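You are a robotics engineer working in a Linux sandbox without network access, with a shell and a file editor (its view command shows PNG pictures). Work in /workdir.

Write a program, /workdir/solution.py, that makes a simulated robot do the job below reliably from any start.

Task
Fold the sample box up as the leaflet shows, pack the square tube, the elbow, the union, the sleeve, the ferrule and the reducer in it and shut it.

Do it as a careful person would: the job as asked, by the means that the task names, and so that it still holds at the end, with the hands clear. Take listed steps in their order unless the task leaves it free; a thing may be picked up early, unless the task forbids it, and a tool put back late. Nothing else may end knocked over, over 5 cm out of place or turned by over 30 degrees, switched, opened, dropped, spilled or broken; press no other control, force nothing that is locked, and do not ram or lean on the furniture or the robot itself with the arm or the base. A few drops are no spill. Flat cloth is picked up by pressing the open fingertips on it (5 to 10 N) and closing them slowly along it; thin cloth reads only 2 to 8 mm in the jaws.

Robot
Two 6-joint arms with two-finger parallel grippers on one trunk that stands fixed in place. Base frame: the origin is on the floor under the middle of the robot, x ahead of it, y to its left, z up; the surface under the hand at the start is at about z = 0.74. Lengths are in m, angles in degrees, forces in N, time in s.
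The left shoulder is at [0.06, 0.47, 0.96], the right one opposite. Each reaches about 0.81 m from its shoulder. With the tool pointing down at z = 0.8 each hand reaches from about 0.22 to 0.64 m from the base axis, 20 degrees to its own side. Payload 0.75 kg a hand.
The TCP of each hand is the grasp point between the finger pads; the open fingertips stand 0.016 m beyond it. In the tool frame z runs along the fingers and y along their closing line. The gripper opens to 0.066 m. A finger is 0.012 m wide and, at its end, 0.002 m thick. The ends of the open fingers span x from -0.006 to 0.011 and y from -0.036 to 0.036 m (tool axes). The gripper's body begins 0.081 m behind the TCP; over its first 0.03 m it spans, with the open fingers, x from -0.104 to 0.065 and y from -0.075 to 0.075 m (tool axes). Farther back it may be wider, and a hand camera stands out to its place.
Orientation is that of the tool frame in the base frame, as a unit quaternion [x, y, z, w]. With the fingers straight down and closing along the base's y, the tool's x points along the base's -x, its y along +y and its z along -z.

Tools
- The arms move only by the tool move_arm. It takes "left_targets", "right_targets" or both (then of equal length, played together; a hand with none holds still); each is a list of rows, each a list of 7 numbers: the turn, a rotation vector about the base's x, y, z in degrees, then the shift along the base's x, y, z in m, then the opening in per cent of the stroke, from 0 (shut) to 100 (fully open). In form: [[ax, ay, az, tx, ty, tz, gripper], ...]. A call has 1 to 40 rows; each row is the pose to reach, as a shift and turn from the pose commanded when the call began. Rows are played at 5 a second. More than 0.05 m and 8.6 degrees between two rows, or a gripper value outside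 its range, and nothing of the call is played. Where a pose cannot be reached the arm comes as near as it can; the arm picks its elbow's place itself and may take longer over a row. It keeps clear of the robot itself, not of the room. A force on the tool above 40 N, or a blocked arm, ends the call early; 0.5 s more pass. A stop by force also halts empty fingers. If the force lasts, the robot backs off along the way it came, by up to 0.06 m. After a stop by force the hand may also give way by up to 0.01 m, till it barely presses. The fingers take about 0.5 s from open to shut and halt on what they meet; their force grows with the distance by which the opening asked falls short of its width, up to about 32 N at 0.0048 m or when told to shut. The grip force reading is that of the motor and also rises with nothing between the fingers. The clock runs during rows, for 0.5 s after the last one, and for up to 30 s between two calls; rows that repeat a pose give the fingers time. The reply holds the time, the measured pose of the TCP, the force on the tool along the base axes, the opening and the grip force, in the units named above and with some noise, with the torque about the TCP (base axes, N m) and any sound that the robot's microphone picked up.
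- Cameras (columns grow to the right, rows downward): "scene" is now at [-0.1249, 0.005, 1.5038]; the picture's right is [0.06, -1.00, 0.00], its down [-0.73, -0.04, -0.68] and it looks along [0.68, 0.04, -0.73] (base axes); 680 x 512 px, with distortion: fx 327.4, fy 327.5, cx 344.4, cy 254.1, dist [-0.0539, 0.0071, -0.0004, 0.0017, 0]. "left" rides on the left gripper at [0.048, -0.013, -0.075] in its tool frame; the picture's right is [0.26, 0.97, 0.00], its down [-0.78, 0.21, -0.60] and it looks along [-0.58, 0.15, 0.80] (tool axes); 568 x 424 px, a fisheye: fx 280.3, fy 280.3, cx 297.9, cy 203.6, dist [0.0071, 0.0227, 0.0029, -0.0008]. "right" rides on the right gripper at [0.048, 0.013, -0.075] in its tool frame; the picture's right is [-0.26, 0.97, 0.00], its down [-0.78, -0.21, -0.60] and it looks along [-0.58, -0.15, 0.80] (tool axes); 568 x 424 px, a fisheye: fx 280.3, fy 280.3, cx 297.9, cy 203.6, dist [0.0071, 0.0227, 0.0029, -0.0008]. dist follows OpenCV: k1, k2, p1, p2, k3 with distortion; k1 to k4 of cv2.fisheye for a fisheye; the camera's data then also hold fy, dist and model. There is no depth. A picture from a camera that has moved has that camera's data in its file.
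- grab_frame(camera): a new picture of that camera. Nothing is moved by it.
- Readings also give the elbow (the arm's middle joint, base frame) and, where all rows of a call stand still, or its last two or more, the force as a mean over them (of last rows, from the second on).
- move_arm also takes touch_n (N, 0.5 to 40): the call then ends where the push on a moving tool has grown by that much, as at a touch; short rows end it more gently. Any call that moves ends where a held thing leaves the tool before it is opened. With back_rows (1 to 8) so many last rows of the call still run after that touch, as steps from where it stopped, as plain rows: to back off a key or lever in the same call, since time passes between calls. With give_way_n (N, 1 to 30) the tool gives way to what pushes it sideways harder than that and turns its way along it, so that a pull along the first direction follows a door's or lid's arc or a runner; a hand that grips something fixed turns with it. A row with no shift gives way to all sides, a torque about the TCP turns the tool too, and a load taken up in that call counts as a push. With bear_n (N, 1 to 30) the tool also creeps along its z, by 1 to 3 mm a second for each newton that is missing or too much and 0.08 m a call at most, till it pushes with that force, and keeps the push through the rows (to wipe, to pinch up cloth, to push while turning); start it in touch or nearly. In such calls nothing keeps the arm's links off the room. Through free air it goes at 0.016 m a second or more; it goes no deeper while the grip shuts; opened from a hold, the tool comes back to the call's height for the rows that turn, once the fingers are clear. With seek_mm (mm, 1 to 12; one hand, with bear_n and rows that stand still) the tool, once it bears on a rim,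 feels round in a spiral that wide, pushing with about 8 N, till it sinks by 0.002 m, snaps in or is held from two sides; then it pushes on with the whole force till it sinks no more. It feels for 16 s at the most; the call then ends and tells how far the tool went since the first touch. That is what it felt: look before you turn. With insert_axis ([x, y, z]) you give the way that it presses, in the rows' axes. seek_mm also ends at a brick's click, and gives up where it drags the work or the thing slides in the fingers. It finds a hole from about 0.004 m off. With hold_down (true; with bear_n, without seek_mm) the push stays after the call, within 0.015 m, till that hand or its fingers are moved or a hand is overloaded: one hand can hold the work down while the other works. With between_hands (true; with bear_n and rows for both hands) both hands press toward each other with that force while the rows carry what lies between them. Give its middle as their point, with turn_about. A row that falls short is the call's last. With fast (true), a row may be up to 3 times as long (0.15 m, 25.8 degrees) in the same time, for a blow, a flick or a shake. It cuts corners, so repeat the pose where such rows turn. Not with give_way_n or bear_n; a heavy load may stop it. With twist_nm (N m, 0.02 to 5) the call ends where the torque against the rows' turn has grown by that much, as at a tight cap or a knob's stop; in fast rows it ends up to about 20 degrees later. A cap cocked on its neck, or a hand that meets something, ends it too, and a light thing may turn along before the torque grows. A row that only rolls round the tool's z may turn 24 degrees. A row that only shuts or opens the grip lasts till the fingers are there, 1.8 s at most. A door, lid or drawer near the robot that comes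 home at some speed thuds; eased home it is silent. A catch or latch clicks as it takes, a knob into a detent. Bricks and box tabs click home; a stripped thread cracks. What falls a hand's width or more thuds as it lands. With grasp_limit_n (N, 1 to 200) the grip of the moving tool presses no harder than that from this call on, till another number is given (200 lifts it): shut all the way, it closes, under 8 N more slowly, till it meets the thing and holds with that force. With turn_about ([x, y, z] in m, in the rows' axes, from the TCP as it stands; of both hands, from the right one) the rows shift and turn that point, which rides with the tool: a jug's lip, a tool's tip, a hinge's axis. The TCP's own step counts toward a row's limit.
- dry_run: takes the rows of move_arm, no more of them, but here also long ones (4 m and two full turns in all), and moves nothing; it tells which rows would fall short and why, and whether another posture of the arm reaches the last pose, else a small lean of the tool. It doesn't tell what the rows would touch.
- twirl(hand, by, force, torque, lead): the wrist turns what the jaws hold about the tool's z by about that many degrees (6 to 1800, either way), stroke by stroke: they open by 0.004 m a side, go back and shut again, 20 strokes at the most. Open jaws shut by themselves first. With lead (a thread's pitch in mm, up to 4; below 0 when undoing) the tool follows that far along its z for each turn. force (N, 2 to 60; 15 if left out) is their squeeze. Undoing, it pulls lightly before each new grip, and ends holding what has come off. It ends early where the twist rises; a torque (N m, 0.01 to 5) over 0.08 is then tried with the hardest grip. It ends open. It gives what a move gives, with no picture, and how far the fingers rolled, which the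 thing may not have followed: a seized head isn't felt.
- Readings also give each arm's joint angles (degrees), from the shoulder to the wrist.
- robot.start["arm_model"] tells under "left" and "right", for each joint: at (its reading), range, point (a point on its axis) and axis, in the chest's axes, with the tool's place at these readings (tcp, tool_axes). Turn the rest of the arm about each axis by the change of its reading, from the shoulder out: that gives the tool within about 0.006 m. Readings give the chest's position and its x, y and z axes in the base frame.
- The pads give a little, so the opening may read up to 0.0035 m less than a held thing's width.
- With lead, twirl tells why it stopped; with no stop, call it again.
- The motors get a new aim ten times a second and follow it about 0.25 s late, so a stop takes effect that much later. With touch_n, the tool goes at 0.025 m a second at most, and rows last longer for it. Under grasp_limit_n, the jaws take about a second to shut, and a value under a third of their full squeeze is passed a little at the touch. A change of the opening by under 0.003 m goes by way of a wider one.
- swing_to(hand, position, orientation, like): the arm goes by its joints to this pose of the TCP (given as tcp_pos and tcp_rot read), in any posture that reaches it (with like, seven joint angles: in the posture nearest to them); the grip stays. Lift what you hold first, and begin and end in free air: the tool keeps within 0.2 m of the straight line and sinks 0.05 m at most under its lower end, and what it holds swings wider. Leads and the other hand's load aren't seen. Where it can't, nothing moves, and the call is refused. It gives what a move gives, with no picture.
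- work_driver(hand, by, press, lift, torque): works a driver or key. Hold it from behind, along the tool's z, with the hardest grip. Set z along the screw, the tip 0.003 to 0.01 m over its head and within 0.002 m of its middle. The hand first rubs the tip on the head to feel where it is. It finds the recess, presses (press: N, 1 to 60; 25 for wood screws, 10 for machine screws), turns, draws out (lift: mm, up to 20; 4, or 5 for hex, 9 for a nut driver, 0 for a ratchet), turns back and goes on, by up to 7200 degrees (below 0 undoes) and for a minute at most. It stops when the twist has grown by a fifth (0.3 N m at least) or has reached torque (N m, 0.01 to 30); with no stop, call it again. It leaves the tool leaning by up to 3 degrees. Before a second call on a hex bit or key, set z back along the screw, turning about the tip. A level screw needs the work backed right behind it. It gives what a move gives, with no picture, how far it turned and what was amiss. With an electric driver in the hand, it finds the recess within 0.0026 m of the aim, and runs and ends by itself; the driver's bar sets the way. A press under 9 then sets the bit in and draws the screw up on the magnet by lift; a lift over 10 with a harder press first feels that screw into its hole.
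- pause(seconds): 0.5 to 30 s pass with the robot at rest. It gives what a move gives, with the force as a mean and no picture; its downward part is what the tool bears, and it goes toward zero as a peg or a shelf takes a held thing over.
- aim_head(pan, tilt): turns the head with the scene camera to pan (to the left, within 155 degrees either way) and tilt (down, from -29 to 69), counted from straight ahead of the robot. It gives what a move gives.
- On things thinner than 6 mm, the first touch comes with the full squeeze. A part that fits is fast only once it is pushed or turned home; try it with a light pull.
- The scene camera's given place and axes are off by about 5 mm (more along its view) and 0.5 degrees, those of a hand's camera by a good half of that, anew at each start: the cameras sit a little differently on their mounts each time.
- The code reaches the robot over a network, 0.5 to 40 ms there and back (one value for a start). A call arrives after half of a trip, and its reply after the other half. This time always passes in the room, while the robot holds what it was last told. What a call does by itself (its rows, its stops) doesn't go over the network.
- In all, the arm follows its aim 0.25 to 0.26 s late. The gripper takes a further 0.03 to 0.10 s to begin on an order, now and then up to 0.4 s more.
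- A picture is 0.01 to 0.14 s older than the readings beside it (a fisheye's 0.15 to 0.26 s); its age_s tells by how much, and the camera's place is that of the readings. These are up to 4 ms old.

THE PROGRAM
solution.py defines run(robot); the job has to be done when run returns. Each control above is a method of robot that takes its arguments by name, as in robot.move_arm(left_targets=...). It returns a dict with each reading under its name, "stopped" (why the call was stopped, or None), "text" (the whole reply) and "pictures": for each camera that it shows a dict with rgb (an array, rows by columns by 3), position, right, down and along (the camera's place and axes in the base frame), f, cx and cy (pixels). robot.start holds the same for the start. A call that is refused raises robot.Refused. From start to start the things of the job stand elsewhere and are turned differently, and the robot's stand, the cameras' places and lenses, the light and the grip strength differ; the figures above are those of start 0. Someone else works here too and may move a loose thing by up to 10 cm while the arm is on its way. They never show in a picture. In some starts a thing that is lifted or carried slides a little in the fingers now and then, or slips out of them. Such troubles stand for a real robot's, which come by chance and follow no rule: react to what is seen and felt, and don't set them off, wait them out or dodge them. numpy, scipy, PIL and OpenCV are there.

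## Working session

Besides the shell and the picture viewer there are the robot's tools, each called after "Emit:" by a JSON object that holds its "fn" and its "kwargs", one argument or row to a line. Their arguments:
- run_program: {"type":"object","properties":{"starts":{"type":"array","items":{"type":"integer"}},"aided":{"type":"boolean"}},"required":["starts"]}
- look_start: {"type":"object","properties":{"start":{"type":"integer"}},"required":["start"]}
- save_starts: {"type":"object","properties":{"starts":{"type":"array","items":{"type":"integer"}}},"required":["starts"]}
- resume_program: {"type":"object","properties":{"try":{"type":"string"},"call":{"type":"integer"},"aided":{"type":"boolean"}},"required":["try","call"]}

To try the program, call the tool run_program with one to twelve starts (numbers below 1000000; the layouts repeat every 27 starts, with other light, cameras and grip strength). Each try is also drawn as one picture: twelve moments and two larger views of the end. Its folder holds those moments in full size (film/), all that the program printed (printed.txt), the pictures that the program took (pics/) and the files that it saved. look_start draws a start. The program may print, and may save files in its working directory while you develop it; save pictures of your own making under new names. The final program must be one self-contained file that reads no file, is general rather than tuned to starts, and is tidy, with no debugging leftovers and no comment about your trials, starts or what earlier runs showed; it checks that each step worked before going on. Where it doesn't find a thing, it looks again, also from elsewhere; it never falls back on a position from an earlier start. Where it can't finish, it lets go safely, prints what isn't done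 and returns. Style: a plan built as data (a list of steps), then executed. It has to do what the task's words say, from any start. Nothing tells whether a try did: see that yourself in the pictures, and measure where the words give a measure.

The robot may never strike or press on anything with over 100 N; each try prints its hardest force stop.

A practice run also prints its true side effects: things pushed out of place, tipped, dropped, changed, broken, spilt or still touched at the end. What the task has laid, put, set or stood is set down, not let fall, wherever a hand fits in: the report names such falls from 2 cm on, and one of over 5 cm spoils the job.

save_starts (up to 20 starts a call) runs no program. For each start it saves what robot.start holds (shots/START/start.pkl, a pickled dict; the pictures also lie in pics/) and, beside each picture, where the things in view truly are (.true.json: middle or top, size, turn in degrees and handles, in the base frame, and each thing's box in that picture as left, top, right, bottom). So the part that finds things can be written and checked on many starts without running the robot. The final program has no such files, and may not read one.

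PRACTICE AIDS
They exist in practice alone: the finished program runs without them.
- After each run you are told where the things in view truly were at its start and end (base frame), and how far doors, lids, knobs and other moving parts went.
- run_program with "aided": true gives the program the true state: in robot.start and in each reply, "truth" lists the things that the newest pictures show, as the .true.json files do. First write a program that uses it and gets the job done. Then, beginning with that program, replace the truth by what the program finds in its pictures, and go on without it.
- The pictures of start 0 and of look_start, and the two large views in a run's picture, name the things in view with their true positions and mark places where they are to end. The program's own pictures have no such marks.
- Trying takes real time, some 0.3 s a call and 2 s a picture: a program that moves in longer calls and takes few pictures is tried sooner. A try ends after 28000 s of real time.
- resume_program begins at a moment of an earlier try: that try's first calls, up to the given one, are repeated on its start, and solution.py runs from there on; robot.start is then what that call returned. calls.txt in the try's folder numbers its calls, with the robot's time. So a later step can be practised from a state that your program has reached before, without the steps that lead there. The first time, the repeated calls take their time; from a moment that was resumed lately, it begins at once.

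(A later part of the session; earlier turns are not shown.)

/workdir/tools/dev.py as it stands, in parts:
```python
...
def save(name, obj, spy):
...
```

```bash
cd /workdir && cat src/g_job.py
```

```text
# ---------------------------------------------------------------- hand poses

def springs_to(angle):
    """Where a crease comes to rest that was folded this far."""
    return 0.6 * max(angle - 15, 0)


def jaws(arm, place, closing, tilt=0.0, lean=0.0):
    """Tool axes with the jaws closing along a level direction, the hand tilted out that way and leant toward its arm."""
    ahead = np.cross(Z, closing)
    ahead = ahead * np.sign(ahead @ (place - arm.shoulder))
    return rot(np.cross(Z, closing) * np.radians(tilt)) @ leaning(bearing(ahead), lean)


def least_lean(arm, place):
    """How far the hand has to lean to reach a place on the table with some room to spare."""
    return np.degrees(np.arcsin(np.clip((np.linalg.norm((place - arm.shoulder)[:2]) - 0.55) / 0.2, 0, 1)))


def fingertip_at(point, axes, side, gap):
    """The tool pose that puts the lower corner of one fingertip, the one toward side (None for both), on a point."""
    finger = 0 if side is None else np.sign(axes[:, 1] @ side)
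    corner = TIP + X * 0.005 * np.clip(-8 * axes[2, 0], -1, 1) + Y * finger * gap / 2
    return frame(point - axes @ corner, axes)


def raised(pose, height):
    return frame(Z * height) @ pose


class Arc:
    """Way points for the finger that turns a panel of some width about its crease, from lying flat toward out."""

    def __init__(self, arm, hinge, out, width, lean=0.0):
        self.arm, self.hinge, self.out, self.width, self.lean = arm, hinge, out, width, lean

    def way(self, degrees, radius=None, press=0.0, turning=0.0, down=0.0):
        """The forces are toward the crease, square to the panel and downward."""
        along = self.out * np.cos(np.radians(degrees)) + Z * np.sin(np.radians(degrees))
        behind = self.out * np.sin(np.radians(degrees)) - Z * np.cos(np.radians(degrees))
        axes = jaws(self.arm, self.hinge, self.out, np.interp(degrees, (10, 45), (6, 14)), np.interp(degrees, (30, 100), (0, self.lean)))
        gap = np.interp(degrees, (95, 135), (STROKE, 0.025))
        point = self.hinge + along * (radius or self.width - 0.013) + behind * CARD / 2
        return Way(fingertip_at(point, axes, self.out, gap), gap, -along * press - behind * turning - Z * down)

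    def rising(self):
        """From a lifted edge on, till the finger is behind the panel."""
        return [self.way(degrees, self.width - less, press, 2) for degrees, less, press in
                ((20, 0.001, 5), (32, 0.002, 4), (45, 0.005, 2), (60, 0.013, 0))]


# ---------------------------------------------------------------- the job

class Job:
    """The folding and packing. Places on the box are given as u (away from the robot), v (toward the lid) and height."""

    def __init__(self, robot):
        self.rig = Rig(robot)
        self.box = self.flip = self.front = self.rear = None

    def at(self, u, v, z=0.0):
        return apply(self.box.pose, (self.flip * u, v, z))

    def toward(self, u, v, z=0.0):
        return self.box.pose[:3, :3] @ (self.flip * u, v, z)

    def named(self, panel, u):
        return panel + "-+"[self.flip * u > 0]

    def route(self, arm, pose, gap, height):
        """Rows that go up, across and down to a pose, with the fingertips at least this high over the table on the way."""
        rig = self.rig

        def lifted(pose, gap):
            return raised(pose, max(TABLE + height - apply(pose, finger_points(gap))[..., 2].min(), 0))

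        if arm.lost:
            rig.move(arm, [Way(raised(lifted(arm.goal, arm.opening), 0.02))], 0.1)
            rig.swing(arm, arm.q)
        first, last, routes = lifted(arm.goal, arm.opening), lifted(pose, gap), []
        for aside in (0, 0.05, 0.1):
            shift = frame(Y * arm.sign * aside)
            rows = rig.trace(arm, [Way(first)] + [Way(shift @ first)] * bool(aside), 0.12)
            rows += rig.glide(arm, rig.posture(arm, shift @ last), gap, rows[-1][0])
            routes.append(rows + rig.trace(arm, [Way(last)] * bool(aside) + [Way(pose, gap)], 0.12, rows[-1]))
            if rig.room(arm, routes[-1]) > min(0.02, rig.room(arm, [routes[-1][0], routes[-1][-1]]) - 0.003):
                return routes[-1]
        return max(routes, key=lambda rows: rig.room(arm, rows))

    def travel(self, arm, pose, gap, height=0.09):
        """Takes a hand to a pose. The other one makes room first, unless it holds the work."""
        rig, other = self.rig, self.rig.other(arm)
        for _ in range(3):
            if not other.push.any() and rig.room(arm, [(rig.posture(arm, raised(pose, up)), gap, 0) for up in (0, 0.05, height)]) < 0.04:
                rig.play({other: self.route(other, frame(Y * other.sign * 0.08) @ other.goal, other.opening, height)}, rest=0)
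        rig.play({arm: self.route(arm, pose, gap, height)})

    def stand_by(self, *arms, height=0.09):
        """Takes hands back to where their cameras overlook the box."""
        tracks = {}
        for arm in arms:
            other = self.rig.other(arm)
            v = -0.16 if arm is self.front else 0.2
            if other.push.any() and arm is self.rear:
                v = max(v, apply(inverse(self.box.pose), other.goal[:3, 3])[1] + 0.17)
            place = self.at(-0.05, v, 0.15)
            tracks[arm] = self.route(arm, frame(place, leaning(bearing(self.at(0, 0) - place) - 15 * arm.sign, 5)), STROKE, height)
        self.rig.play(tracks, rest=2)

    def track(self, doubts=(), cameras=("scene", "left", "right"), spans=(24, 16, 10, 6, 3, 2)):
        pictures = [self.rig.look(camera) for camera in cameras]
        self.box, share = fit_box(pictures, self.box, dict.fromkeys(NAMES[1:], 2.0) | dict(doubts), spans)
        return share

    def press(self, arm, u, v, gap=STROKE, lean=35, force=14):
        """Holds the card down with both fingertips."""
        place = self.at(u, v, CARD / 2)
        pose = fingertip_at(place, jaws(arm, place, self.toward(1, 0), 0, lean), None, gap)
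        self.travel(arm, raised(pose, 0.012), gap)
        self.rig.move(arm, [Way(pose), Way(pose, push=-Z * force)], 0.03)

    def shove(self, target, height):
        """Presses on the card with both shut hands and carries it toward a pose."""
        def touch(arm, spot, pose):
            place = apply(pose, spot)
            return fingertip_at(place, leaning(bearing(place - arm.shoulder), max(least_lean(arm, place), 10)), None, 0)

        def awkward(arm, spot):
            places = [apply(pose, spot) for pose in (self.box.pose, target)]
            return (sum(max(least_lean(arm, place) - 20, 0) / 100 + 8 * max(0.32 - place[0], 0) for place in places)
                    + abs(spot[0]) - abs(spot[1]))

        rig, flat = self.rig, self.box.angles["inner"] < 20
        spots = {arm: min((np.array([u, v, CARD / 2]) for u in np.linspace(-1, 1, 5) * (0.065 if flat else 0.03) for v in along),
                          key=lambda spot: awkward(arm, spot))
                 for arm, along in ((self.front, (-0.11, -0.15) if flat else (-0.02,)), (self.rear, (0.11, 0.17) if flat else (0.21,)))}
        distance, angle = apart(self.box.pose, target)
        count = int(max(distance / 0.01, angle / 2.5)) + 1
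        rig.play({arm: self.route(arm, raised(touch(arm, spot, self.box.pose), 0.008), 0, height) for arm, spot in spots.items()})
        rig.play({arm: rig.trace(arm, [Way(touch(arm, spot, self.box.pose), push=-Z * 5)], 0.025) for arm, spot in spots.items()})
        tracks = {}
        for arm, spot in spots.items():
            drag = 2.5 * unit(apply(target, spot) - apply(self.box.pose, spot)) - Z * 5
            ways = [Way(touch(arm, spot, blend(self.box.pose, target, step / count)), push=drag) for step in range(count + 1)]
            end = ways[-1].pose
            tracks[arm] = rig.trace(arm, ways + [ways[-1], Way(end, push=-Z * 5), Way(end), Way(raised(end, 0.03))], 0.1)
        rig.play(tracks)
        self.box.pose = blend(self.box.pose, target, 0.85)

    def slide(self, x, y, tolerance=0.007):
        """Slides the box till it lies square, with the middle of its floor at x, and at y toward its front."""
        target = frame((x, y * self.front.sign, self.box.pose[2, 3])) @ turn(Z, 90 - 90 * self.flip)
        for attempt in range(9):
            distance, angle = apart(self.box.pose, target)
            if abs(self.box.pose[0, 3] - x) < tolerance and distance < 2 * tolerance and angle < 3.5:
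                return self.stand_by(self.front, self.rear) if attempt else None
            self.shove(blend(self.box.pose, target, min(1.15, 0.09 / distance, 18 / angle)), 0.01 if attempt else 0.09)
            self.track(spans=(40, 28, 18, 10, 6, 3, 2))
        raise Trouble("the box could not be slid into place")

    def lift_edge(self, arc, room=0.006):
        """Gets a flat panel off the table by pushing against its edge with the inside of a finger, and rising.

        The first, small lift only leaves the edge a little open, where the finger's pad takes it better.
        """
        rig, arm, width = self.rig, arc.arm, arc.width

        def beyond():
            return (arm.goal - arm.pose)[:3, 3] @ arc.out

        above = Way(raised(arc.way(0, width + room).pose, 0.008), STROKE)
        self.travel(arm, above.pose, STROKE)
        for attempt in range(7):
            rig.move(arm, [arc.way(0, width + 0.006, down=4)], 0.03)
            rig.move(arm, [arc.way(0, width, 7.5, down=4)], 0.01, rest=2)
            touch = beyond()
            rig.move(arm, [arc.way(0, width, 6, down=2), arc.way(0, width, 5), arc.way(2.5, width, 5)], 0.01)
            if attempt and beyond() < touch + 0.004:
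                rig.move(arm, [arc.way(12, width, 6, 1.5)], 0.015)
                print("lift", attempt, round(touch * 1000, 1), round(beyond() * 1000, 1))
                if beyond() < touch + 0.005:
                    return
            slipped = beyond() > touch + 0.004
            rig.move(arm, [arc.way(12, width - 0.005), above] if slipped else [arc.way(2.5, width + 0.006)], 0.04, rest=0)
        raise Trouble("an edge could not be lifted off the table")

    def fold_over(self, arc, angle, force):
        """Folds a flat panel so far over that it springs back to about upright."""
        self.lift_edge(arc)
        ways = arc.rising() + [arc.way(a, turning=2) for a in np.linspace(75, angle, 8)] + [arc.way(angle, down=force)]
        self.rig.move(arc.arm, ways, 0.035, rest=2)
        self.rig.move(arc.arm, [arc.way(a) for a in np.linspace(angle, 70, 6)], 0.06)
        self.stand_by(arc.arm)

    def fold_side(self, u):
        name, ears = self.named("side", u), [self.named(ear, u) for ear in ("front ear", "back ear")]
        self.press(self.rear, -0.025 * u, 0.0, 0.045, 38, 18)
        self.fold_over(Arc(self.front, self.at(0.101 * u, -0.052), self.toward(u, 0), 0.0543, 20), 166, 13)
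        self.box.angles |= {name: 85} | dict.fromkeys(ears, -30)
        self.track({name: 10} | dict.fromkeys(ears, 15))

    def hold_side(self, arm, u, v):
        """Pinches a side wall from above and holds it just short of upright."""
        place = self.at(0.1035 * u, v, 0.034)
        pose = fingertip_at(place, jaws(arm, place, self.toward(u, 0), 4, 38), None, 0)
        self.travel(arm, pose, 0.034)
        self.rig.move(arm, [Way(pose, 0.008), Way(pose, 0), Way(pose, 0, -Z * 2)], rest=3)

    def let_go(self, arm):
        self.rig.move(arm, [Way(arm.goal), Way(arm.goal, 0.03)], rest=2)

    def fold_ear(self, u, v):
        """Sweeps an ear round with one finger and creases it against its side wall between both."""
        arm, other = (self.front, self.rear) if v < 0 else (self.rear, self.front)
        name = self.named("front ear" if v < 0 else "back ear", u)
        self.hold_side(other, u, 0.055 if v < 0 else -0.036)
        tilt = np.clip(least_lean(arm, self.at(0.135 * u, 0.1 * v)) - 10, 0, 10)
        axes, height, wall = jaws(arm, self.at(0, 0), self.toward(1, 0), -tilt, 27), 0.027, 0.103

        def way(degrees):
            cos, sin = np.cos(np.radians(degrees)), np.sin(np.radians(degrees))
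            clear = np.interp(degrees, (0, 90, 130), (0.014, 0.004, 0.002))
            across = wall - 0.034 * sin + clear * cos
            gap = max(wall + 0.01 - across, 0.006)
            return Way(fingertip_at(self.at(u * across, v * (0.0722 + 0.034 * cos + clear * sin), height), axes, self.toward(-u, 0), gap), gap)

        first = min(self.box.angles[name], 60) - 22
        self.travel(arm, way(first).pose, way(first).gap)
        squeeze = fingertip_at(self.at(u * (wall + CARD / 2), v * 0.044, height), axes, self.toward(u, 0), 0.008)
        self.rig.move(arm, [way(a) for a in np.linspace(first, 150, 11)[1:]] + [Way(squeeze, 0.008)], 0.05, rest=3)
        self.rig.move(arm, [way(a) for a in (150, 125, 100, 75)], 0.06)
        self.box.angles[name] = 90
        self.let_go(other)
        self.stand_by(arm, other)
        self.track({name: 10, self.named("side", u): 5})

    def crease_inner(self):
        self.press(self.rear, 0, 0.045, 0.02, 42, 18)
        self.fold_over(Arc(self.front, self.at(0, -0.131), self.toward(0, -1), 0.054), 174, 6)
        self.box.angles |= {"top": 70, "inner": 4}
        self.track({"front": 10, "top": 15, "inner": 5})

    def roll_front(self):
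        """Stands the front wall up with one finger, while the other rolls the inner wall over the ears till it clicks."""
        arm, out, u = self.front, self.toward(0, -1), 0.03
        arc = Arc(arm, self.at(u, -0.0746), out, 0.055)

        def grip(degrees):
            corner = self.at(u, -0.0746 - 0.0542 * np.cos(np.radians(degrees)), 0.0542 * np.sin(np.radians(degrees)))
            axes = jaws(arm, corner, out, -degrees / 6)
            return fingertip_at(corner - 0.03 * axes[:, 2], axes, None, 0)

        def span(outer, inner, inward, down=0.0):
            """Puts the fingertips on two places, each given as distance inside the wall's crease and height."""
            across = np.subtract(inner, outer)
            axes, gap = jaws(arm, arc.hinge, out, np.degrees(np.arctan2(across[1], across[0]))), np.linalg.norm(across)
            return Way(fingertip_at(self.at(u, outer[0] - 0.0746, outer[1]), axes, out, gap), gap, -out * inward - Z * down)

        self.travel(arm, grip(0), 0.04)
        self.rig.move(arm, [Way(grip(0), 0.008), Way(grip(0), 0)], rest=3)
        self.rig.move(arm, [Way(grip(a), 0, Z * 2) for a in (15, 30, 45)] + [Way(grip(25), 0)], 0.04)
        self.rig.move(arm, [Way(arm.goal, STROKE), arc.way(5, 0.08), arc.way(8, 0.056)], 0.05)
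        self.rig.move(arm, [arc.way(a, r, 0, 2) for a, r in ((25, 0.052), (45, 0.048), (60, 0.042))], 0.03)
        ways = [span(outer, np.add(outer, gap * 0.707), 2) for outer, gap in (((-0.016, 0.04), STROKE), ((-0.006, 0.042), STROKE), ((-0.003, 0.042), STROKE), ((-0.003, 0.042), 0.053))]
        for share in np.linspace(0, 1, 9):
            down, radius = np.radians(-10 + 95 * share), 0.036 - 0.003 * share
            ways.append(span((-0.003 + 0.002 * share, max(0.041 - 0.028 * share, 0.021)),
                             (0.002 + 0.003 * share + radius * np.cos(down), 0.055 - radius * np.sin(down)), 2 - 2 * share, 2 * np.cos(down)))
        self.rig.steer(arm, ways)
        self.seat_tabs(u)
        self.box.angles |= {"front": 90, "top": 90, "inner": 90}
        self.stand_by(arm, self.rear)
        self.track()

    def seat_tabs(self, u):
        """Squeezes the double wall and rocks the jaws, which draws the inner wall down, till its tabs drop into their slots."""
        arm, place = self.front, self.at(u, -0.0724, 0.014)
        upright, rocked = (fingertip_at(place, jaws(arm, place, self.toward(0, -1), tilt), None, 0) for tilt in (3, -8))
        for _ in range(4):
            if self.rig.clicks >= 2:
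                break
            self.rig.move(arm, [Way(upright, 0.014)])
            self.rig.move(arm, [Way(upright, 0)], rest=2)
            self.rig.move(arm, [Way(rocked)], 0.04)
            self.probe("rocked", ("scene",))
            self.rig.move(arm, [Way(rocked, 0.014)])
            self.probe("let", ("scene",))
        self.rig.move(arm, [Way(upright, 0.04)])

    def fold_wing(self, u):
        name = self.named("wing", u)
        self.press(self.front, -0.02 * u, 0.178, 0.045, 38, 16)
        self.fold_over(Arc(self.rear, self.at(0.0975 * u, 0.228), self.toward(u, 0), 0.0465, 25), 174, 5)
        self.box.angles[name] = 94
        self.track({name: 10})

    def fold_flap(self):
        self.press(self.front, -0.01, 0.178, 0.045, 38, 16)
        self.fold_over(Arc(self.rear, self.at(0.0, 0.2705), self.toward(0, 1), 0.0465), 112, 0)
        self.box.angles["flap"] = 58
        self.track({"flap": 10})
```

```bash
cd /workdir && cat src/c_box.py src/f_track.py tools/dev.py tools/lib.py tools/build.py exp/e6.py exp/e2.py exp/e7.py exp/trial.py
```

```text
# ---------------------------------------------------------------- the box

def mirrored(half):
    return half + [(-x, y) for x, y in reversed(half)]


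def blank_panels():
    """Each panel of the flat blank: its parent, a point on its crease, the way it extends from there, its outline.

    The blank's frame has its origin in the middle of the floor, y toward the lid and z up.
    """
    panels = {
        "floor": (None, (0, 0), Y, mirrored([(0.101, -0.0746), (0.101, 0.0746)])),
        "front": ("floor", (0, -0.0746), -Y, mirrored([(0.1015, -0.1288), (0.1015, -0.0746)])),
        "top": ("front", (0, -0.1288), -Y, mirrored([(0.099, -0.1333), (0.099, -0.1288)])),
        "inner": ("top", (0, -0.1333), -Y, mirrored([(0.096, -0.185), (0.099, -0.1333)])),
        "back": ("floor", (0, 0.0746), Y, mirrored([(0.101, 0.0746), (0.101, 0.1285)])),
        "lid": ("back", (0, 0.1285), Y, mirrored([(0.0975, 0.1285), (0.0975, 0.2705)])),
        "flap": ("lid", (0, 0.2705), Y, mirrored([(0.093, 0.2705), (0.0805, 0.317)])),
    }
    side = [(0.101, -0.0722), (0.1553, -0.0722), (0.1553, 0.0722), (0.101, 0.0722)]
    front_ear = [(0.1033, -0.1305), (0.1445, -0.1305), (0.1535, -0.111), (0.1535, -0.0722), (0.1033, -0.0722)]
    back_ear = [(0.1033, 0.0722), (0.1535, 0.0722), (0.1535, 0.112), (0.1435, 0.1315), (0.1033, 0.1315)]
    wing = [(0.0975, 0.1345), (0.105, 0.1362), (0.113, 0.141), (0.129, 0.1585), (0.144, 0.186), (0.144, 0.2495),
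            (0.0975, 0.266)]
    for sign, mark in ((1, "+"), (-1, "-")):
        for name, parent, pivot, way, outline in (
                ("side", "floor", (0.101, 0), X, side),
                ("front ear", "side" + mark, (0.128, -0.0722), -Y, front_ear),
                ("back ear", "side" + mark, (0.128, 0.0722), Y, back_ear),
                ("wing", "lid", (0.0975, 0.2), X, wing)):
            panels[name + mark] = (parent, (sign * pivot[0], pivot[1]), way * [sign, 1, 1],
                                   [(sign * x, y) for x, y in outline[::sign]])
    return {name: (parent, np.array([*pivot, 0.0]), way, np.array([(x, y, 0.0) for x, y in outline]))
            for name, (parent, pivot, way, outline) in panels.items()}


PANELS = blank_panels()
NAMES = list(PANELS)


def carried_by(name):
    """The panel and all that hang on it."""
    return [name] + [further for other in NAMES if PANELS[other][0] == name for further in carried_by(other)]


def edge_samples(step=0.005):
    """Points along the cut edges and creases: panel, place, outward normal and the panel beyond a crease (or -1)."""
    rows = []
    for index, (name, (parent, pivot, way, outline)) in enumerate(PANELS.items()):
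        for first, second in zip(outline, np.roll(outline, -1, 0)):
            length = np.linalg.norm(second - first)
            normal = np.cross(unit(second - first), Z)
            count = int(length / step) if length > 0.007 else 0
            for share in (np.arange(count) + 0.5) / max(count, 1):
                place = first + share * (second - first)
                if any(PANELS[child][0] == name and abs((place - PANELS[child][1]) @ PANELS[child][2]) < 1e-4
                       for child in NAMES):
                    continue
                crease = parent is not None and abs((place - pivot) @ way) < 1e-4
                rows.append((index, place, normal, NAMES.index(parent) if crease else -1))
    return [np.array(column) for column in zip(*rows)]


EDGES = edge_samples()


class Box:
    """Where the floor of the box lies and how far each crease is folded (degrees)."""

    def __init__(self, pose, angles=None):
        self.pose = pose
        self.angles = dict.fromkeys(NAMES[1:], 0.0) | (angles or {})

    def changed(self, angles):
        return Box(self.pose, self.angles | angles)

    def frames(self):
        """For each panel, the motion that takes its flat outline to where it is."""
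        frames = {"floor": self.pose}
        for name, (parent, pivot, way, _) in PANELS.items():
            if parent:
                frames[name] = frames[parent] @ turn(np.cross(way, Z), self.angles[name], pivot)
        return frames

    def corners(self):
        return {name: apply(pose, PANELS[name][3]) for name, pose in self.frames().items()}

    def cast(self, origin, rays):
        """For each ray, the first panel that it meets (-1 for none) and how far away."""
        nearest, which = np.full(len(rays), np.inf), np.full(len(rays), -1)
        for index, (name, pose) in enumerate(self.frames().items()):
            start, ways = apply(inverse(pose), origin), rays @ pose[:3, :3]
            reach = -start[2] / np.where(np.abs(ways[:, 2]) < 1e-9, 1e-9, ways[:, 2])
            outline = PANELS[name][3][:, :2]
            sides = np.roll(outline, -1, 0) - outline
            inward = np.column_stack([-sides[:, 1], sides[:, 0]])
            spots = start[:2] + ways[:, :2] * reach[:, None]
            hit = (spots @ inward.T >= (outline * inward).sum(1)).all(1) & (reach > 0) & (reach < nearest)
            nearest[hit], which[hit] = reach[hit], index
        return which, nearest


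def match_edges(picture, box, span):
    """Looks up to span pixels across each visible edge of the box for that edge in the picture.

    Gives, for the edges in view: panel, place on the flat blank, direction of search, pixel found and weight.
    """
    panel, flat, normal, beyond = EDGES
    frames = np.array(list(box.frames().values()))[panel]
    axes, eye = frames[:, :3, :3], picture.pose[:3, 3]
    places = np.einsum("nij,nj->ni", axes, flat) + frames[:, :3, 3]
    outward = np.einsum("nij,nj->ni", axes, normal)
    sight = unit(eye - places)
    facing = (axes[:, :, 2] * sight).sum(1)
    lift = np.sign(facing) * np.where((beyond < 0) & ((outward * sight).sum(1) > 0), -0.5, 0.5) * CARD
    flat = flat + np.outer(lift, Z)
    places = places + axes[:, :, 2] * lift[:, None]
    pixels = picture.project(places)
    tangent = picture.project(places + 1e-4 * np.cross(axes[:, :, 2], outward)) - pixels
    across = unit(np.column_stack([tangent[:, 1], -tangent[:, 0]]))
    across *= np.sign(((picture.project(places + 1e-4 * outward) - pixels) * across).sum(1))[:, None]
    distance = np.linalg.norm(eye - places, axis=1)
    seen = (box.cast(eye, -sight)[1] > distance - 0.006) & (picture.sample(picture.hidden, pixels, 1) < 0.5)
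    panel, flat, beyond, pixels, across, distance = (a[seen] for a in (panel, flat, beyond, pixels, across, distance))
    if not seen.any():
        return panel, flat, across, pixels, distance
    margin = np.maximum(2.5, 0.004 * picture.focal[0] / distance)[:, None]
    inside = box.cast(eye, picture.rays(pixels - across * margin))[0]
    outside = box.cast(eye, picture.rays(pixels + across * margin))[0]
    normals = np.array([pose[:3, 2] for pose in box.frames().values()])
    rim = (inside >= 0) & (outside < 0)
    level = (inside >= 0) & (outside >= 0) & ((normals[inside] * normals[outside]).sum(1) > 0.97)
    line = level & (beyond >= 0)
    fold = (inside >= 0) & (outside >= 0) & ~level

    steps = np.arange(-span - 4, span + 4.01, 0.5)
    grid = pixels[:, None] + across[:, None] * steps[:, None]
    warmth, light = picture.sample(picture.warmth, grid), picture.sample(picture.light, grid)
    blocked = picture.sample(picture.hidden, grid, 1) > 0.1
    score = np.zeros((len(pixels), len(steps) - 16))
    score[rim] = (warmth[:, 5:-11] - warmth[:, 11:-5])[rim] / 0.25
    if span <= 8:
        score[line] = ((light[:, :-16] + light[:, 16:]) / 2 - light[:, 8:-8])[line] / 0.05
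    score[fold] = np.abs(light[:, 6:-10] - light[:, 10:-6])[fold] / 0.08
    score[blocked[:, :-16] | blocked[:, 16:] | blocked[:, 8:-8]] = 0
    rows = np.arange(len(pixels))
    best = np.clip((score * (1 - 0.5 * (steps[8:-8] / span) ** 2)).argmax(1), 1, score.shape[1] - 2)
    before, peak, after = score[rows, best - 1], score[rows, best], score[rows, best + 1]
    shift = steps[8:-8][best] + 0.25 * np.clip((before - after) / np.minimum(before - 2 * peak + after, -1e-9), -1, 1)
    weight = (peak > 0.55) * np.where(rim, 1.0, 0.35)
    keep = (rim | fold | (line & (span <= 8))) & ~blocked[:, len(steps) // 2]
    return panel[keep], flat[keep], across[keep], (pixels + across * shift[:, None])[keep], weight[keep]


def edge_equations(picture, box, match, creases):
    """Misfit of matched edges in pixels, and its slopes by a twist of the box (about its middle) and by its creases."""
    panel, flat, across, found, _ = match
    frames = box.frames()
    poses = np.array(list(frames.values()))[panel]
    places = np.einsum("nij,nj->ni", poses[:, :3, :3], flat) + poses[:, :3, 3]
    pixels = picture.project(places)
    slope = np.column_stack([((picture.project(places + 1e-5 * axis) - pixels) * across).sum(1) / 1e-5 for axis in (X, Y, Z)])
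    columns = [np.cross(places - box.pose[:3, 3], slope), slope]
    for name in creases:
        _, pivot, way, _ = PANELS[name]
        motion = np.cross(frames[name][:3, :3] @ np.cross(way, Z), places - apply(frames[name], pivot))
        columns.append(((motion * slope).sum(1) * np.isin(panel, [NAMES.index(n) for n in carried_by(name)]))[:, None])
    return ((found - pixels) * across).sum(1), np.hstack(columns)


def shifted(pose, step):
    """The pose after a twist about its own origin, in the room's axes."""
    return frame(pose[:3, 3] + step[3:6], rot(step[:3]) @ pose[:3, :3])


def fit_view(picture, box, spans):
    """Fits all six freedoms of the box to one picture. Gives the pose, its information matrix and the share that fits."""
    box = Box(box.pose, box.angles)
    information, share = np.zeros((6, 6)), 0.0
    for span in spans:
        match = match_edges(picture, box, span)
        if len(match[0]) < 40:
            return box.pose, information, 0.0
        for _ in range(4):
            misfit, slopes = edge_equations(picture, box, match, [])
            weight = match[4] / (1 + (misfit / (0.2 * span + 0.1)) ** 2)
            information = slopes.T @ (slopes * weight[:, None])
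            steady = np.diag([300] * 3 + [3e4] * 3) * span / 10
            box.pose = shifted(box.pose, np.linalg.solve(information + steady, slopes.T @ (weight * misfit)))
        share = ((np.abs(misfit) < 1.5) & (match[4] > 0)).mean()
    return box.pose, information, share


def find_blank(picture):
    """The flat blank's pose, by laying its outline over a top view of the table at every turn."""
    cell, low = 0.005, np.array([-0.2, -0.85])
    xs, ys = np.meshgrid(np.arange(260) * cell + low[0], np.arange(340) * cell + low[1], indexing="ij")
    pixels = picture.project(np.stack([xs, ys, np.full_like(xs, TABLE)], -1))
    warmth, light = picture.sample(picture.warmth, pixels), picture.sample(picture.light, pixels)
    bench = (xs > 0.2) & (xs < 0.75) & (np.abs(ys) < 0.55)
    lit = light > np.percentile(light[bench], 80) - 0.75
    brown = np.clip((warmth - np.percentile(warmth[bench & lit], 30) - 0.27) / 0.15, -1, 1) * lit
    best = (-np.inf, None)
    for yaw in range(0, 360, 3):
        shape = np.zeros((151, 151), np.uint8)
        for _, _, _, outline in PANELS.values():
            cv2.fillConvexPoly(shape, np.round((apply(turn(Z, yaw), outline)[:, 1::-1] / cell + 75) * 8).astype(np.int32), 1, shift=3)
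        template = 2.0 * shape - cv2.dilate(shape, np.ones((9, 9), np.uint8))
        _, score, _, (column, row) = cv2.minMaxLoc(cv2.matchTemplate(brown.astype(np.float32), template.astype(np.float32), cv2.TM_CCORR))
        if score / np.abs(template).sum() > best[0]:
            place = low + (np.array([row, column]) + 75) * cell
            best = (score / np.abs(template).sum(), frame([*place, TABLE + CARD / 2]) @ turn(Z, yaw))
    return best[1] if best[0] > 0.5 else None


# ---------------------------------------------------------------- following the box

def fit_box(pictures, box, doubts, spans):
    """Fits the box's place on the table and its creases to pictures, each of which may be a little off.

    doubts gives for each crease how many degrees it may differ from the angle that the box has now.
    Gives the fitted box and the share of its edges that the pictures confirm.
    """
    creases, guess = list(doubts), box
    box, size = Box(box.pose, box.angles), 6 + len(doubts)
    prior = 1 / np.r_[1e-4, 1e-4, 0.3, 0.05, 0.05, 1e-5, np.radians(list(doubts.values())),
                      np.tile([0.006] * 3 + [0.002] * 3, len(pictures))] ** 2
    errors, share = np.zeros((len(pictures), 6)), 0.0
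    for span in spans:
        matches = [match_edges(picture, Box(shifted(box.pose, error), box.angles), span * (1 if picture.fisheye else 0.4) + 1)
                   for picture, error in zip(pictures, errors)]
        for _ in range(3):
            state = np.r_[np.zeros(6), np.radians([box.angles[name] - guess.angles[name] for name in creases]), errors.ravel()]
            information, pull, fits = np.diag(prior), -prior * state, [[False]]
            for index, (picture, match) in enumerate(zip(pictures, matches)):
                if len(match[0]):
                    misfit, slopes = edge_equations(picture, Box(shifted(box.pose, errors[index]), box.angles), match, creases)
                    weight = match[4] / (1 + (misfit / (0.2 * span + 0.3)) ** 2) / (1 + 0.3 * span)
                    columns = np.r_[:size, size + 6 * index + np.arange(6)]
                    slopes = np.hstack([slopes, slopes[:, :6]])
                    information[np.ix_(columns, columns)] += slopes.T @ (slopes * weight[:, None])
                    pull[columns] += slopes.T @ (weight * misfit)
                    fits.append((np.abs(misfit) < 1.5) & (match[4] > 0))
            step = np.linalg.solve(information, pull)
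            box.pose = shifted(box.pose, step[:6] * [0, 0, 1, 1, 1, 0])
            box.angles |= {name: box.angles[name] + np.degrees(change) for name, change in zip(creases, step[6:])}
            errors += step[size:].reshape(-1, 6)
            share = np.concatenate(fits).mean()
    return box, share

# ---- development helpers
import pickle, os, sys, time
from PIL import Image, ImageDraw
np.set_printoptions(precision=1, suppress=True, linewidth=200)
class Spy:
    def __init__(s, robot):
        s.r = robot; s.start = robot.start; s.Refused = robot.Refused; s.n = 0; s.truth = {}; s.log = []; s.pics = []; s.t = 0
    def __getattr__(s, name):
        if name.startswith('__'): raise AttributeError(name)
        def call(**k):
            s.n += 1
            r = getattr(s.r, name)(**k)
            s.t = r.get('time', s.t)
            for t in r.get('truth', []) or []: s.truth[t['name'].replace('sample box ', '')] = dict(t, call=s.n)
            known = ('stops so far','time','left_','right_','chest','head pan','left joints allow','right joints allow')
            extra = [l for l in r['text'].splitlines() if not l.startswith(known)] if name != 'grab_frame' else []
            new={k:v for k,v in r.items() if k not in s.start and 'joints allow' not in k and 'stop' not in k and k not in ('truth','left_mean force','right_mean force','pictures','heard')}
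            if new: print('   new',s.n,str(new)[:200])
            if extra or r['stopped']: print(f'  [{s.n} {name}]', ' '.join(extra).replace('; the commanded pose is now the measured one','').replace('(the readings are from after the stop)','')[:200])
            s.log.append((s.n, name, k, {a: b for a, b in r.items() if a not in ('pictures', 'text')}))
            return r
        return call
    def tr(s):
        b = s.truth.get('sample box', {})
        return f"box {b.get('centre')} {b.get('yaw')} t{b.get('tilt')} " + ' '.join(f"{n}={t['now']:.0f}" for n, t in sorted(s.truth.items()) if 'now' in t and t['call'] >= s.n - 3 and abs(t['now']) > .5)
def save(name, obj, spy):
    rig = obj if isinstance(obj, Rig) else obj.rig
    r = rig.robot; rig.robot = None
    def plain(o, top=False):
        if isinstance(o, np.ndarray): return o
        if isinstance(o, Arm) and not top: return ('__arm__', o.side)
        if isinstance(o, Rig): return ('__obj__', 'Rig', {k: {s: plain(a, True) for s, a in v.items()} if k == 'arms' else plain(v) for k, v in o.__dict__.items()})
        if type(o).__module__ == Rig.__module__ and not callable(o): return ('__obj__', type(o).__name__, {k: plain(v) for k, v in o.__dict__.items()})
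        if isinstance(o, dict): return {k: plain(v) for k, v in o.items()}
        if isinstance(o, list): return [plain(v) for v in o]
        return o
    pickle.dump((plain(obj), spy.n), open(f'{name}.pkl', 'wb')); rig.robot = r
    print(f'== saved {name} after call {spy.n} t={spy.t}')
def load(path, spy=None):
    def back(o):
        if isinstance(o, tuple) and len(o) == 3 and isinstance(o[0], str) and o[0] == '__obj__':
            x = object.__new__(globals()[o[1]]); x.__dict__.update({k: back(v) for k, v in o[2].items()}); return x
        if isinstance(o, dict): return {k: back(v) for k, v in o.items()}
        if isinstance(o, list): return [back(v) for v in o]
        return o
    o, n = pickle.load(open(path, 'rb')); o = back(o)
    (o if isinstance(o, Rig) else o.rig).robot = spy
    for k, v in o.__dict__.items():
        if isinstance(v, tuple) and len(v) == 2 and isinstance(v[0], str) and v[0] == '__arm__': o.__dict__[k] = o.rig.arms[v[1]]
    if spy: spy.n = n
    (o if isinstance(o, Rig) else o.rig).__dict__.setdefault('clicks',0)
    for a in (o if isinstance(o, Rig) else o.rig).arms.values(): a.__dict__.setdefault('lost',False); a.__dict__.setdefault('aim',a.q)
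    if spy and os.path.basename(os.getcwd())!='workdir':
        rig=o if isinstance(o, Rig) else o.rig
        for a in rig.arms.values(): rig.command(a,a.order,a.q)
    return o
def overlay(pic, box, name, crop=None, scale=2):
    im = Image.fromarray(pic.rgb).resize((pic.rgb.shape[1] * scale, pic.rgb.shape[0] * scale), Image.BICUBIC); d = ImageDraw.Draw(im)
    if box is not None:
        m = match_edges(pic, box, 2); fr = np.array(list(box.frames().values()))[m[0]]
        for u, v in (pic.project(np.einsum('nij,nj->ni', fr[:, :3, :3], m[1]) + fr[:, :3, 3]) + .5) * scale - .5: d.ellipse([u - .7, v - .7, u + .7, v + .7], fill=(0, 255, 255))
    if pic.fisheye: im = im.rotate(180)
    elif box is not None:
        u, v = pic.project(apply(box.pose, [0, .04, .03])) * scale; im = im.crop((u - 150 * scale, v - 112 * scale, u + 150 * scale, v + 112 * scale))
    im.save(name)
def watch(rig):
    from scipy.spatial import cKDTree
    play=Rig.play
    def checked(self,tracks,rest=1,**k):
        for a,rows in tracks.items():
            o=[b for b in self.arms.values() if b is not a][0]; w=[]
            q=np.degrees([r[0]+a.offsets for r in rows])
            P=[apply(a.true_pose(r[0]),hand_points(r[1])) for r in rows]
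            if np.abs(q[:,4]).min()<10 or q[:,4].min()<0: w.append(f'q5 {q[:,4].min():.0f}..{q[:,4].max():.0f} q4 {q[:,3].min():.0f}..{q[:,3].max():.0f}')
            if o not in tracks:
                d=self.room(a,rows)
                if d<.012: w.append(f'hands {d:.3f}')
            P=np.vstack(P); d=np.hypot(np.maximum(P[:,0]-.17,0),np.maximum(P[:,2]-.83,0)).min()
            if d<.017: w.append(f'plate {d:.3f}')
            if w: print('   !',self.robot.n+1,a.side,w,[f.name for f in __import__('traceback').extract_stack()[-4:-1]])
        return play(self,tracks,rest,**k)
    Rig.play=checked
def short(n): return n.replace('right ','R').replace('left ','L').replace(' wall','').replace('wall ','').replace('lid ','').replace('front ear','fe').replace('back ear','be')
def mine(n): return short({'+':'right ','-':'left '}.get(n[-1],'')+n.rstrip('+-'))
def report(job,tag):
    spy=job.rig.robot; b=spy.truth.get('sample box',{}); T=job.box.pose
    tr={short(n):t['now'] for n,t in spy.truth.items() if 'now' in t and t['call']>=spy.n-2}
    s=' '.join(f"{mine(n)} {a:.0f}/{tr[mine(n)]:.0f}" if mine(n) in tr else f"{mine(n)} {a:.0f}" for n,a in job.box.angles.items() if abs(a)>3 or abs(tr.get(mine(n),0))>3)
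    print(f"{spy.n} {tag}: box {T[0,3]*1000:.0f} {T[1,3]*1000:.0f} {bearing(T[:3,0]):.1f}"+(f" / {b['centre'][0]*1000:.0f} {b['centre'][1]*1000:.0f} {b['yaw']:.0f} t{b['tilt']}" if b else '')+' | '+s)
MUTE=set(); LEAST=[3]
def probe(job,tag,cams=('scene','left','right')):
    for c in cams: job.rig.look(c)
    spy=job.rig.robot; b=spy.truth.get('sample box',{})
    print(f"{spy.n} ~{tag}",*[round(c*1000) for c in b.get('centre',[])[:2]],b.get('yaw'),f"t{b.get('tilt')}",' '.join(f"{short(n)} {t['now']:.{int(LEAST[0]<1)}f}" for n,t in spy.truth.items() if 'now' in t and t['call']>spy.n-len(cams) and abs(t["now"])>LEAST[0] and short(n) not in MUTE),*[f"{a.side[0]} d{((a.pose-a.goal)[:3,3]*1000).round().astype(int).tolist()} F{a.force.round().astype(int).tolist()} g{a.gap*1000:.0f}" for a in job.rig.arms.values() if a.side[0] not in MUTE])
Job.probe=probe
_track=Job.track
VIEWS=[]
def track(job,doubts=(),cameras=('scene','left','right'),spans=(24,16,10,6,3,2)):
    spy=job.rig.robot; pics=[job.rig.look(c) for c in cameras]; guess=Box(job.box.pose,job.box.angles)
    tr={short(n):t['now'] for n,t in spy.truth.items() if 'now' in t and t['call']>spy.n-len(cameras)}
    job.box.angles|={n:tr[mine(n)] for n in job.box.angles if mine(n) in tr}
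    job.box,r=fit_box(pics,job.box,dict.fromkeys(NAMES[1:],2.0)|dict(doubts),spans)
    VIEWS.append(dict(n=spy.n,pics=[dict(png=cv2.imencode('.png',np.ascontiguousarray(p.rgb))[1].tobytes(),pose=p.pose,focal=p.focal,centre=p.centre,dist=p.dist,fisheye=p.fisheye) for p in pics],guess=(guess.pose,guess.angles),fit=(job.box.pose,dict(job.box.angles)),truth={n:tr[mine(n)] for n in job.box.angles if mine(n) in tr},doubts=dict(doubts),hands=[(a.pose,a.gap) for a in job.rig.arms.values()]))
    pickle.dump(VIEWS.pop(),open(f'view{spy.n:03d}.pkl','wb')); report(job,f'track {r:.2f}'); return r
Job.track=track

def joints(job,a):
    g=a.solve(a.goal,a.q)[0]; c=a.invert(a.order,a.q)[0]
    print('     q',np.degrees(a.q).round().astype(int).tolist(),'q-goal',np.degrees(a.q-g).round(1).tolist(),'q-cmd',np.degrees(a.q-c).round(1).tolist(),'way',a.way.astype(int).tolist())
import glob,pickle,json,os,sys
from PIL import Image,ImageDraw
for f in sorted(glob.glob('/workdir/src/[a-y]_*.py')): exec(compile(open(f).read(),f,'exec'))
np.set_printoptions(precision=4,suppress=True,linewidth=200)
def loadpic(png):
    d=json.load(open(png[:-4]+'.json')); d['rgb']=np.array(Image.open(png).convert('RGB')); return Picture(d)
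def truth(s):
    seen={}
    for c in ['scene','left','right']:
        for t in json.load(open(f'/workdir/shots/{s}/pics/000_{c}.true.json'))['things']: seen.setdefault(t['name'],t)
    return seen
import glob,sys
s=''.join(open(f).read() for f in sorted(glob.glob('/workdir/src/[a-y]_*.py')))
if len(sys.argv)>1:
    s+=open('/workdir/tools/dev.py').read()+open(sys.argv[1]).read()
else: s+=open('/workdir/src/z_run.py').read()
open('/workdir/solution.py','w').write(s); compile(s,'solution.py','exec')
def run(robot):
    spy=Spy(robot); job=load('/workdir/runs/039_start12/f.pkl',spy); watch(job.rig); MUTE.update({'Rbe','Lbe','r','Rside','Lside','Rfe','Lfe','l','top','inner','front'})
    job.slide(.39,.075); save('s',job,spy)
    LEAST[0]=.25; u=1; rig=job.rig; arm=job.rear
    job.press(job.front, -0.02 * u, 0.178, 0.045, 38, 16)
    arc=Arc(arm, job.at(0.0975 * u, 0.228), job.toward(u, 0), 0.0465, 25); w=arc.width
    def say(tag,pic=False):
        P=arm.pose; f=np.sign(P[:3,1]@arc.out); tip=apply(P,TIP+Y*f*arm.gap/2)-arc.hinge
        e=np.degrees(rotvec(P[:3,:3]@arm.goal[:3,:3].T))
        print(tag,f'r {tip@arc.out*1000:.1f} z {tip[2]*1000:.1f} tilt {np.degrees(np.arcsin(-P[:3,2]@arc.out)):.1f} rot',e,'F',arm.force,'pin',(job.front.pose-job.front.goal)[:3,3]*1000)
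        if pic: job.probe('',('right',))
    above = Way(raised(arc.way(0, w + .006).pose, 0.008), STROKE)
    job.travel(arm, above.pose, STROKE); say('above')
    for k in range(2):
        rig.move(arm, [arc.way(0, w + 0.006, down=4)], 0.03); say('down',1)
        rig.move(arm, [arc.way(0, w, 7.5, down=4)], 0.01, rest=2); say('in',1)
        rig.move(arm, [arc.way(0, w, 6, down=2), arc.way(0, w, 5)], 0.01); say('light')
        rig.move(arm, [arc.way(2.5, w, 5)], 0.01); say('2.5',1)
        if k: rig.move(arm, [arc.way(12, w, 6, 1.5)], 0.015); say('12',1)
        else: rig.move(arm, [arc.way(2.5, w + 0.006)], 0.04, rest=0); say('back')
def run(robot):
    spy=Spy(robot); rig=Rig(spy); A=rig.arms; t0=time.process_time()
    for a in A.values():
        rig.swing(a,rig.posture(a,frame((0.33,0.33*a.sign,1.0),leaning(0,0))))
    rig.note(spy.aim_head(pan=0,tilt=55))
    sc=rig.look('scene'); T=find_blank(sc)
    pics={s:[] for s in A}; LOG=[]
    for x,y,z,yaw,lean,roll in [(0.30,0.19,0.93,0,0,0),(0.30,0.15,0.86,-45,5,0),(0.42,0.2,0.88,-90,10,0),(0.45,0.15,0.85,-70,25,30),(0.32,0.14,0.85,0,20,40),(0.27,0.2,0.85,-45,5,-10),(0.37,0.22,0.83,-70,20,0)]:
        rig.play({a:rig.glide(a,rig.posture(a,frame((x,y*a.sign+T[1,3]*.5,z),leaning(yaw*a.sign,lean,roll*a.sign)))) for a in A.values()},rest=2)
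        for s,a in A.items():
            pics[s].append(rig.look(s)); e=a.q-a.invert(a.order,a.q)[0]
            print(s[0],'way',a.way,'q-cmd',np.degrees(e).round(2).tolist(),'tip',(a.pose-a.goal)[:3,3]*1000)
    T,n=fit_arms(A,pics,T); print(n,T[:3,3]*1000,bearing(T[:3,0]),spy.tr(),time.process_time()-t0)
    for s,a in A.items(): print(s,np.degrees(a.offsets),(a.mount-MOUNTS[s])[:3,3]*1000)
    F,_,sh=fit_view(sc,Box(T),(6,4,3,2,2)); rig.scene_error=T@inverse(F); print(sh)
    rig.blank=T; save('cal',rig,spy)
    L,R=A['left'],A['right']
    p=apply(T,[0.0,-0.23,0]); p[2]=TABLE
    pin=hand_at(p,leaning(-60,10,0))
    rig.play({L:rig.glide(L,rig.posture(L,frame(Z*.04)@pin),0)})
    for z in (10,6,4,2,0,-2,-4,-6,-8,-10,-6,-2,2,6):
        rig.move(L,[Way(frame(Z*z*.001)@pin)],speed=.02); print('z',z,(L.pose-pin)[:3,3]*1000,L.force,np.degrees(L.q-L.invert(L.order,L.q)[0]).round(2).tolist())
    pickle.dump(spy.log,open('log.pkl','wb'))
def run(robot):
    spy=Spy(robot); job=load('/workdir/runs/025_start12/a.pkl',spy); rig=job.rig; arm=job.front; name='right side'
    rig.move(job.rear,[Way(job.rear.goal,push=-Z*22)])
    for tilt,lean,inw in [(12,0,5),(12,0,5),(12,0,5),(12,0,3),(12,0,3),(12,0,3),(5,0,4),(5,0,4),(5,0,4),(12,20,4),(12,20,4),(12,20,4)]:
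        o=job.toward(-1,0); p=job.at(-.1553,-.01,-CARD/2); axes=jaws(arm,p,o,tilt,lean)
        def P(du,z): return fingertip_at(p+o*du+Z*z,axes,o,STROKE)
        def rel(look=1):
            e=apply(arm.pose@inverse(P(0,0)),p)-p
            if look: rig.look('scene')
            return f' {e@o*1000:.1f},{e@job.toward(0,1)*1000:.1f},{e[2]*1000:.1f}'+(f'<{spy.truth[name]["now"]}>' if look else '')
        job.travel(arm,P(.005,.008),STROKE,0.012); s=''
        rig.move(arm,[Way(P(.005,0),push=-Z*4)],.03)
        rig.move(arm,[Way(P(0,0),push=-Z*4-o*(2.4+inw))],.01,rest=2); s+=rel()
        rig.move(arm,[Way(P(0,0),push=-Z*2-o*(1.2+inw))],.01); s+=rel(0)
        rig.move(arm,[Way(P(0,0),push=-o*inw)],.01); s+=rel()
        rig.move(arm,[Way(P(0,.002),push=-o*inw)],.01); s+=rel()
        rig.move(arm,[Way(P(0,.005),push=-o*inw)],.01); s+=rel()
        rig.move(arm,[Way(P(-.001,.01),push=-o*inw+Z)],.01); s+=rel()
        print(tilt,lean,inw,s)
        rig.move(arm,[Way(P(.012,.012))],.05)
        job.box,_=fit_box([rig.look(arm.side)],job.box,dict.fromkeys(NAMES[1:],.5),(10,6,3,2))
def trials(job,arm,name,edge,out,recipes):
    rig=job.rig; spy=rig.robot
    for rc in recipes:
        k=dict(lean=0,tilt=12,down=4,inw=5,hard=0,rise=.015,dv=0)|rc
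        o=job.toward(*out); axes=jaws(arm,job.at(*edge),o,k['tilt'],k['lean']); p=job.at(*edge,-CARD/2)
        def P(du,z): return fingertip_at(p+o*du+Z*z,axes,o,STROKE)
        def rel(): e=apply(arm.pose@inverse(P(0,0)),p)-p; return f'{e@o*1000:.1f},{e[2]*1000:.1f}'
        try:
            job.travel(arm,P(.005,.008),STROKE,0.012)
            rig.move(arm,[Way(P(.005,0),push=-Z*k['down'])],.03); s=rel()
            f=.6*k['down']+k['inw']
            rig.move(arm,[Way(P(0,0),push=-Z*k['down']-o*f)],.01,rest=2); s+=' '+rel()
            if k['hard']: rig.move(arm,[Way(P(0,0),push=-Z*k['hard']-o*f)],.01,rest=2); s+=' '+rel()
            rig.move(arm,[Way(P(0,0),push=-o*k['inw']),Way(P(-.001,.01),push=-o*k['inw']+Z)],k['rise']); s+=' '+rel()
            sc=rig.look('scene'); a=spy.truth[name]['now']
            print(' '.join(f'{x}{y}' for x,y in rc.items()),'|',s,'|',a)
            rig.move(arm,[Way(P(.012,.012))],.05)
            job.box,_=fit_box([rig.look(arm.side)],job.box,dict.fromkeys(NAMES[1:],.5),(10,6,3,2))
        except Trouble as e: print(rc,e)
```

```bash
cd /workdir && ls runs/041_start12/pics | head -40; cat runs/041_start12/printed.txt | tail -40
```

```text
253_right.json
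253_right.png
259_scene.json
259_scene.png
260_left.json
260_left.png
261_right.json
261_right.png
265_scene.json
265_scene.png
266_left.json
266_left.png
267_right.json
267_right.png
276_right.json
276_right.png
278_right.json
278_right.png
281_right.json
281_right.png
284_right.json
284_right.png
286_right.json
286_right.png
289_right.json
289_right.png
291_right.json
291_right.png
219 track 0.87: box 398 74 179.6 / 399 71 179 t0 | front 91/90 top 76/74 inner 107/104 Rside 88/89 Rfe 91/90 Rbe 91 Lside 90/89 Lfe 92 Lbe 91
225 track 0.88: box 390 76 179.9 / 392 74 179 t0 | front 92/90 top 72/74 inner 103/104 Rside 88/89 Rfe 91/90 Rbe 91 Lside 89/89 Lfe 89 Lbe 91
== saved s after call 226 t=329.1
above r 51.8 z 7.7 tilt 6.1 rot [-0.2  0.1  0.2] F [3.1 0.8 4.4] pin [-2.7  2.2  0.8]
down r 50.8 z -2.0 tilt 6.0 rot [-0.3 -0.   0.4] F [-14.2  -8.3   7.5] pin [-2.8  2.3  0.9]
233 ~ 392 76 179.0 t0 flap 0.3
in r 39.8 z -0.9 tilt 7.8 rot [-0.1  1.8 -0.6] F [30.4 10.4 -3.7] pin [-6.6  2.2  0.8]
235 ~ 391 76 178.0 t0 flap 0.3 Lwing 1.0
light r 37.0 z 1.9 tilt 7.8 rot [ 0.5  1.8 -0.2] F [ 1.8  1.4 -3.3] pin [-6.7  2.3  0.8]
2.5 r 36.1 z 2.5 tilt 7.8 rot [ 0.5  1.8 -0.2] F [19.5 12.7 -5. ] pin [-6.7  2.3  0.8]
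238 ~ 391 76 178.0 t0 flap 0.3 Lwing 1.0
back r 51.1 z 1.8 tilt 6.2 rot [ 0.2  0.2 -0.3] F [-17.4 -10.8   1.6] pin [-6.7  2.3  0.8]
down r 51.7 z -2.3 tilt 5.9 rot [-0.3 -0.1  0.3] F [11.2  8.3 10.8] pin [-6.6  2.4  0.7]
241 ~ 391 76 178.0 t0 flap 0.3 Lwing 1.0
in r 36.9 z -1.4 tilt 8.0 rot [ 0.   2.  -0.5] F [28.8 11.7 -4.5] pin [-9.1  2.6  0.7]
243 ~ 390 76 178.0 t0 flap 0.3 Lwing 1.5
light r 37.5 z 1.1 tilt 7.8 rot [ 0.7  1.8 -0.4] F [-4.8 -4.2 -4.7] pin [-9.   2.6  0.7]
2.5 r 35.7 z 1.7 tilt 7.8 rot [ 0.7  1.8 -0.3] F [11.4  7.  -5.8] pin [-9.   2.6  0.7]
246 ~ 390 76 178.0 t0 flap 0.3 Lwing 0.9
12 r 28.7 z 6.9 tilt 9.4 rot [0.5 3.  0.2] F [-2.3 -1.6 -6.5] pin [-9.   2.6  0.7]
248 ~ 390 76 178.0 t0 flap 0.3 Lwing 0.9
```

```bash
cd /workdir && python3 - <<'E'
from PIL import Image
ims=[Image.open(f'runs/041_start12/pics/{n}_right.png').rotate(180) for n in (276,278,281,284,286,289,291)]
W,H=ims[0].size
o=Image.new('RGB',(W*3,H*2))
for i,im in enumerate([ims[k] for k in (0,1,2,4,5,6)]): o.paste(im,(i%3*W,i//3*H))
o.save('/tmp/m.png')
E
```

```text
(no output)
```

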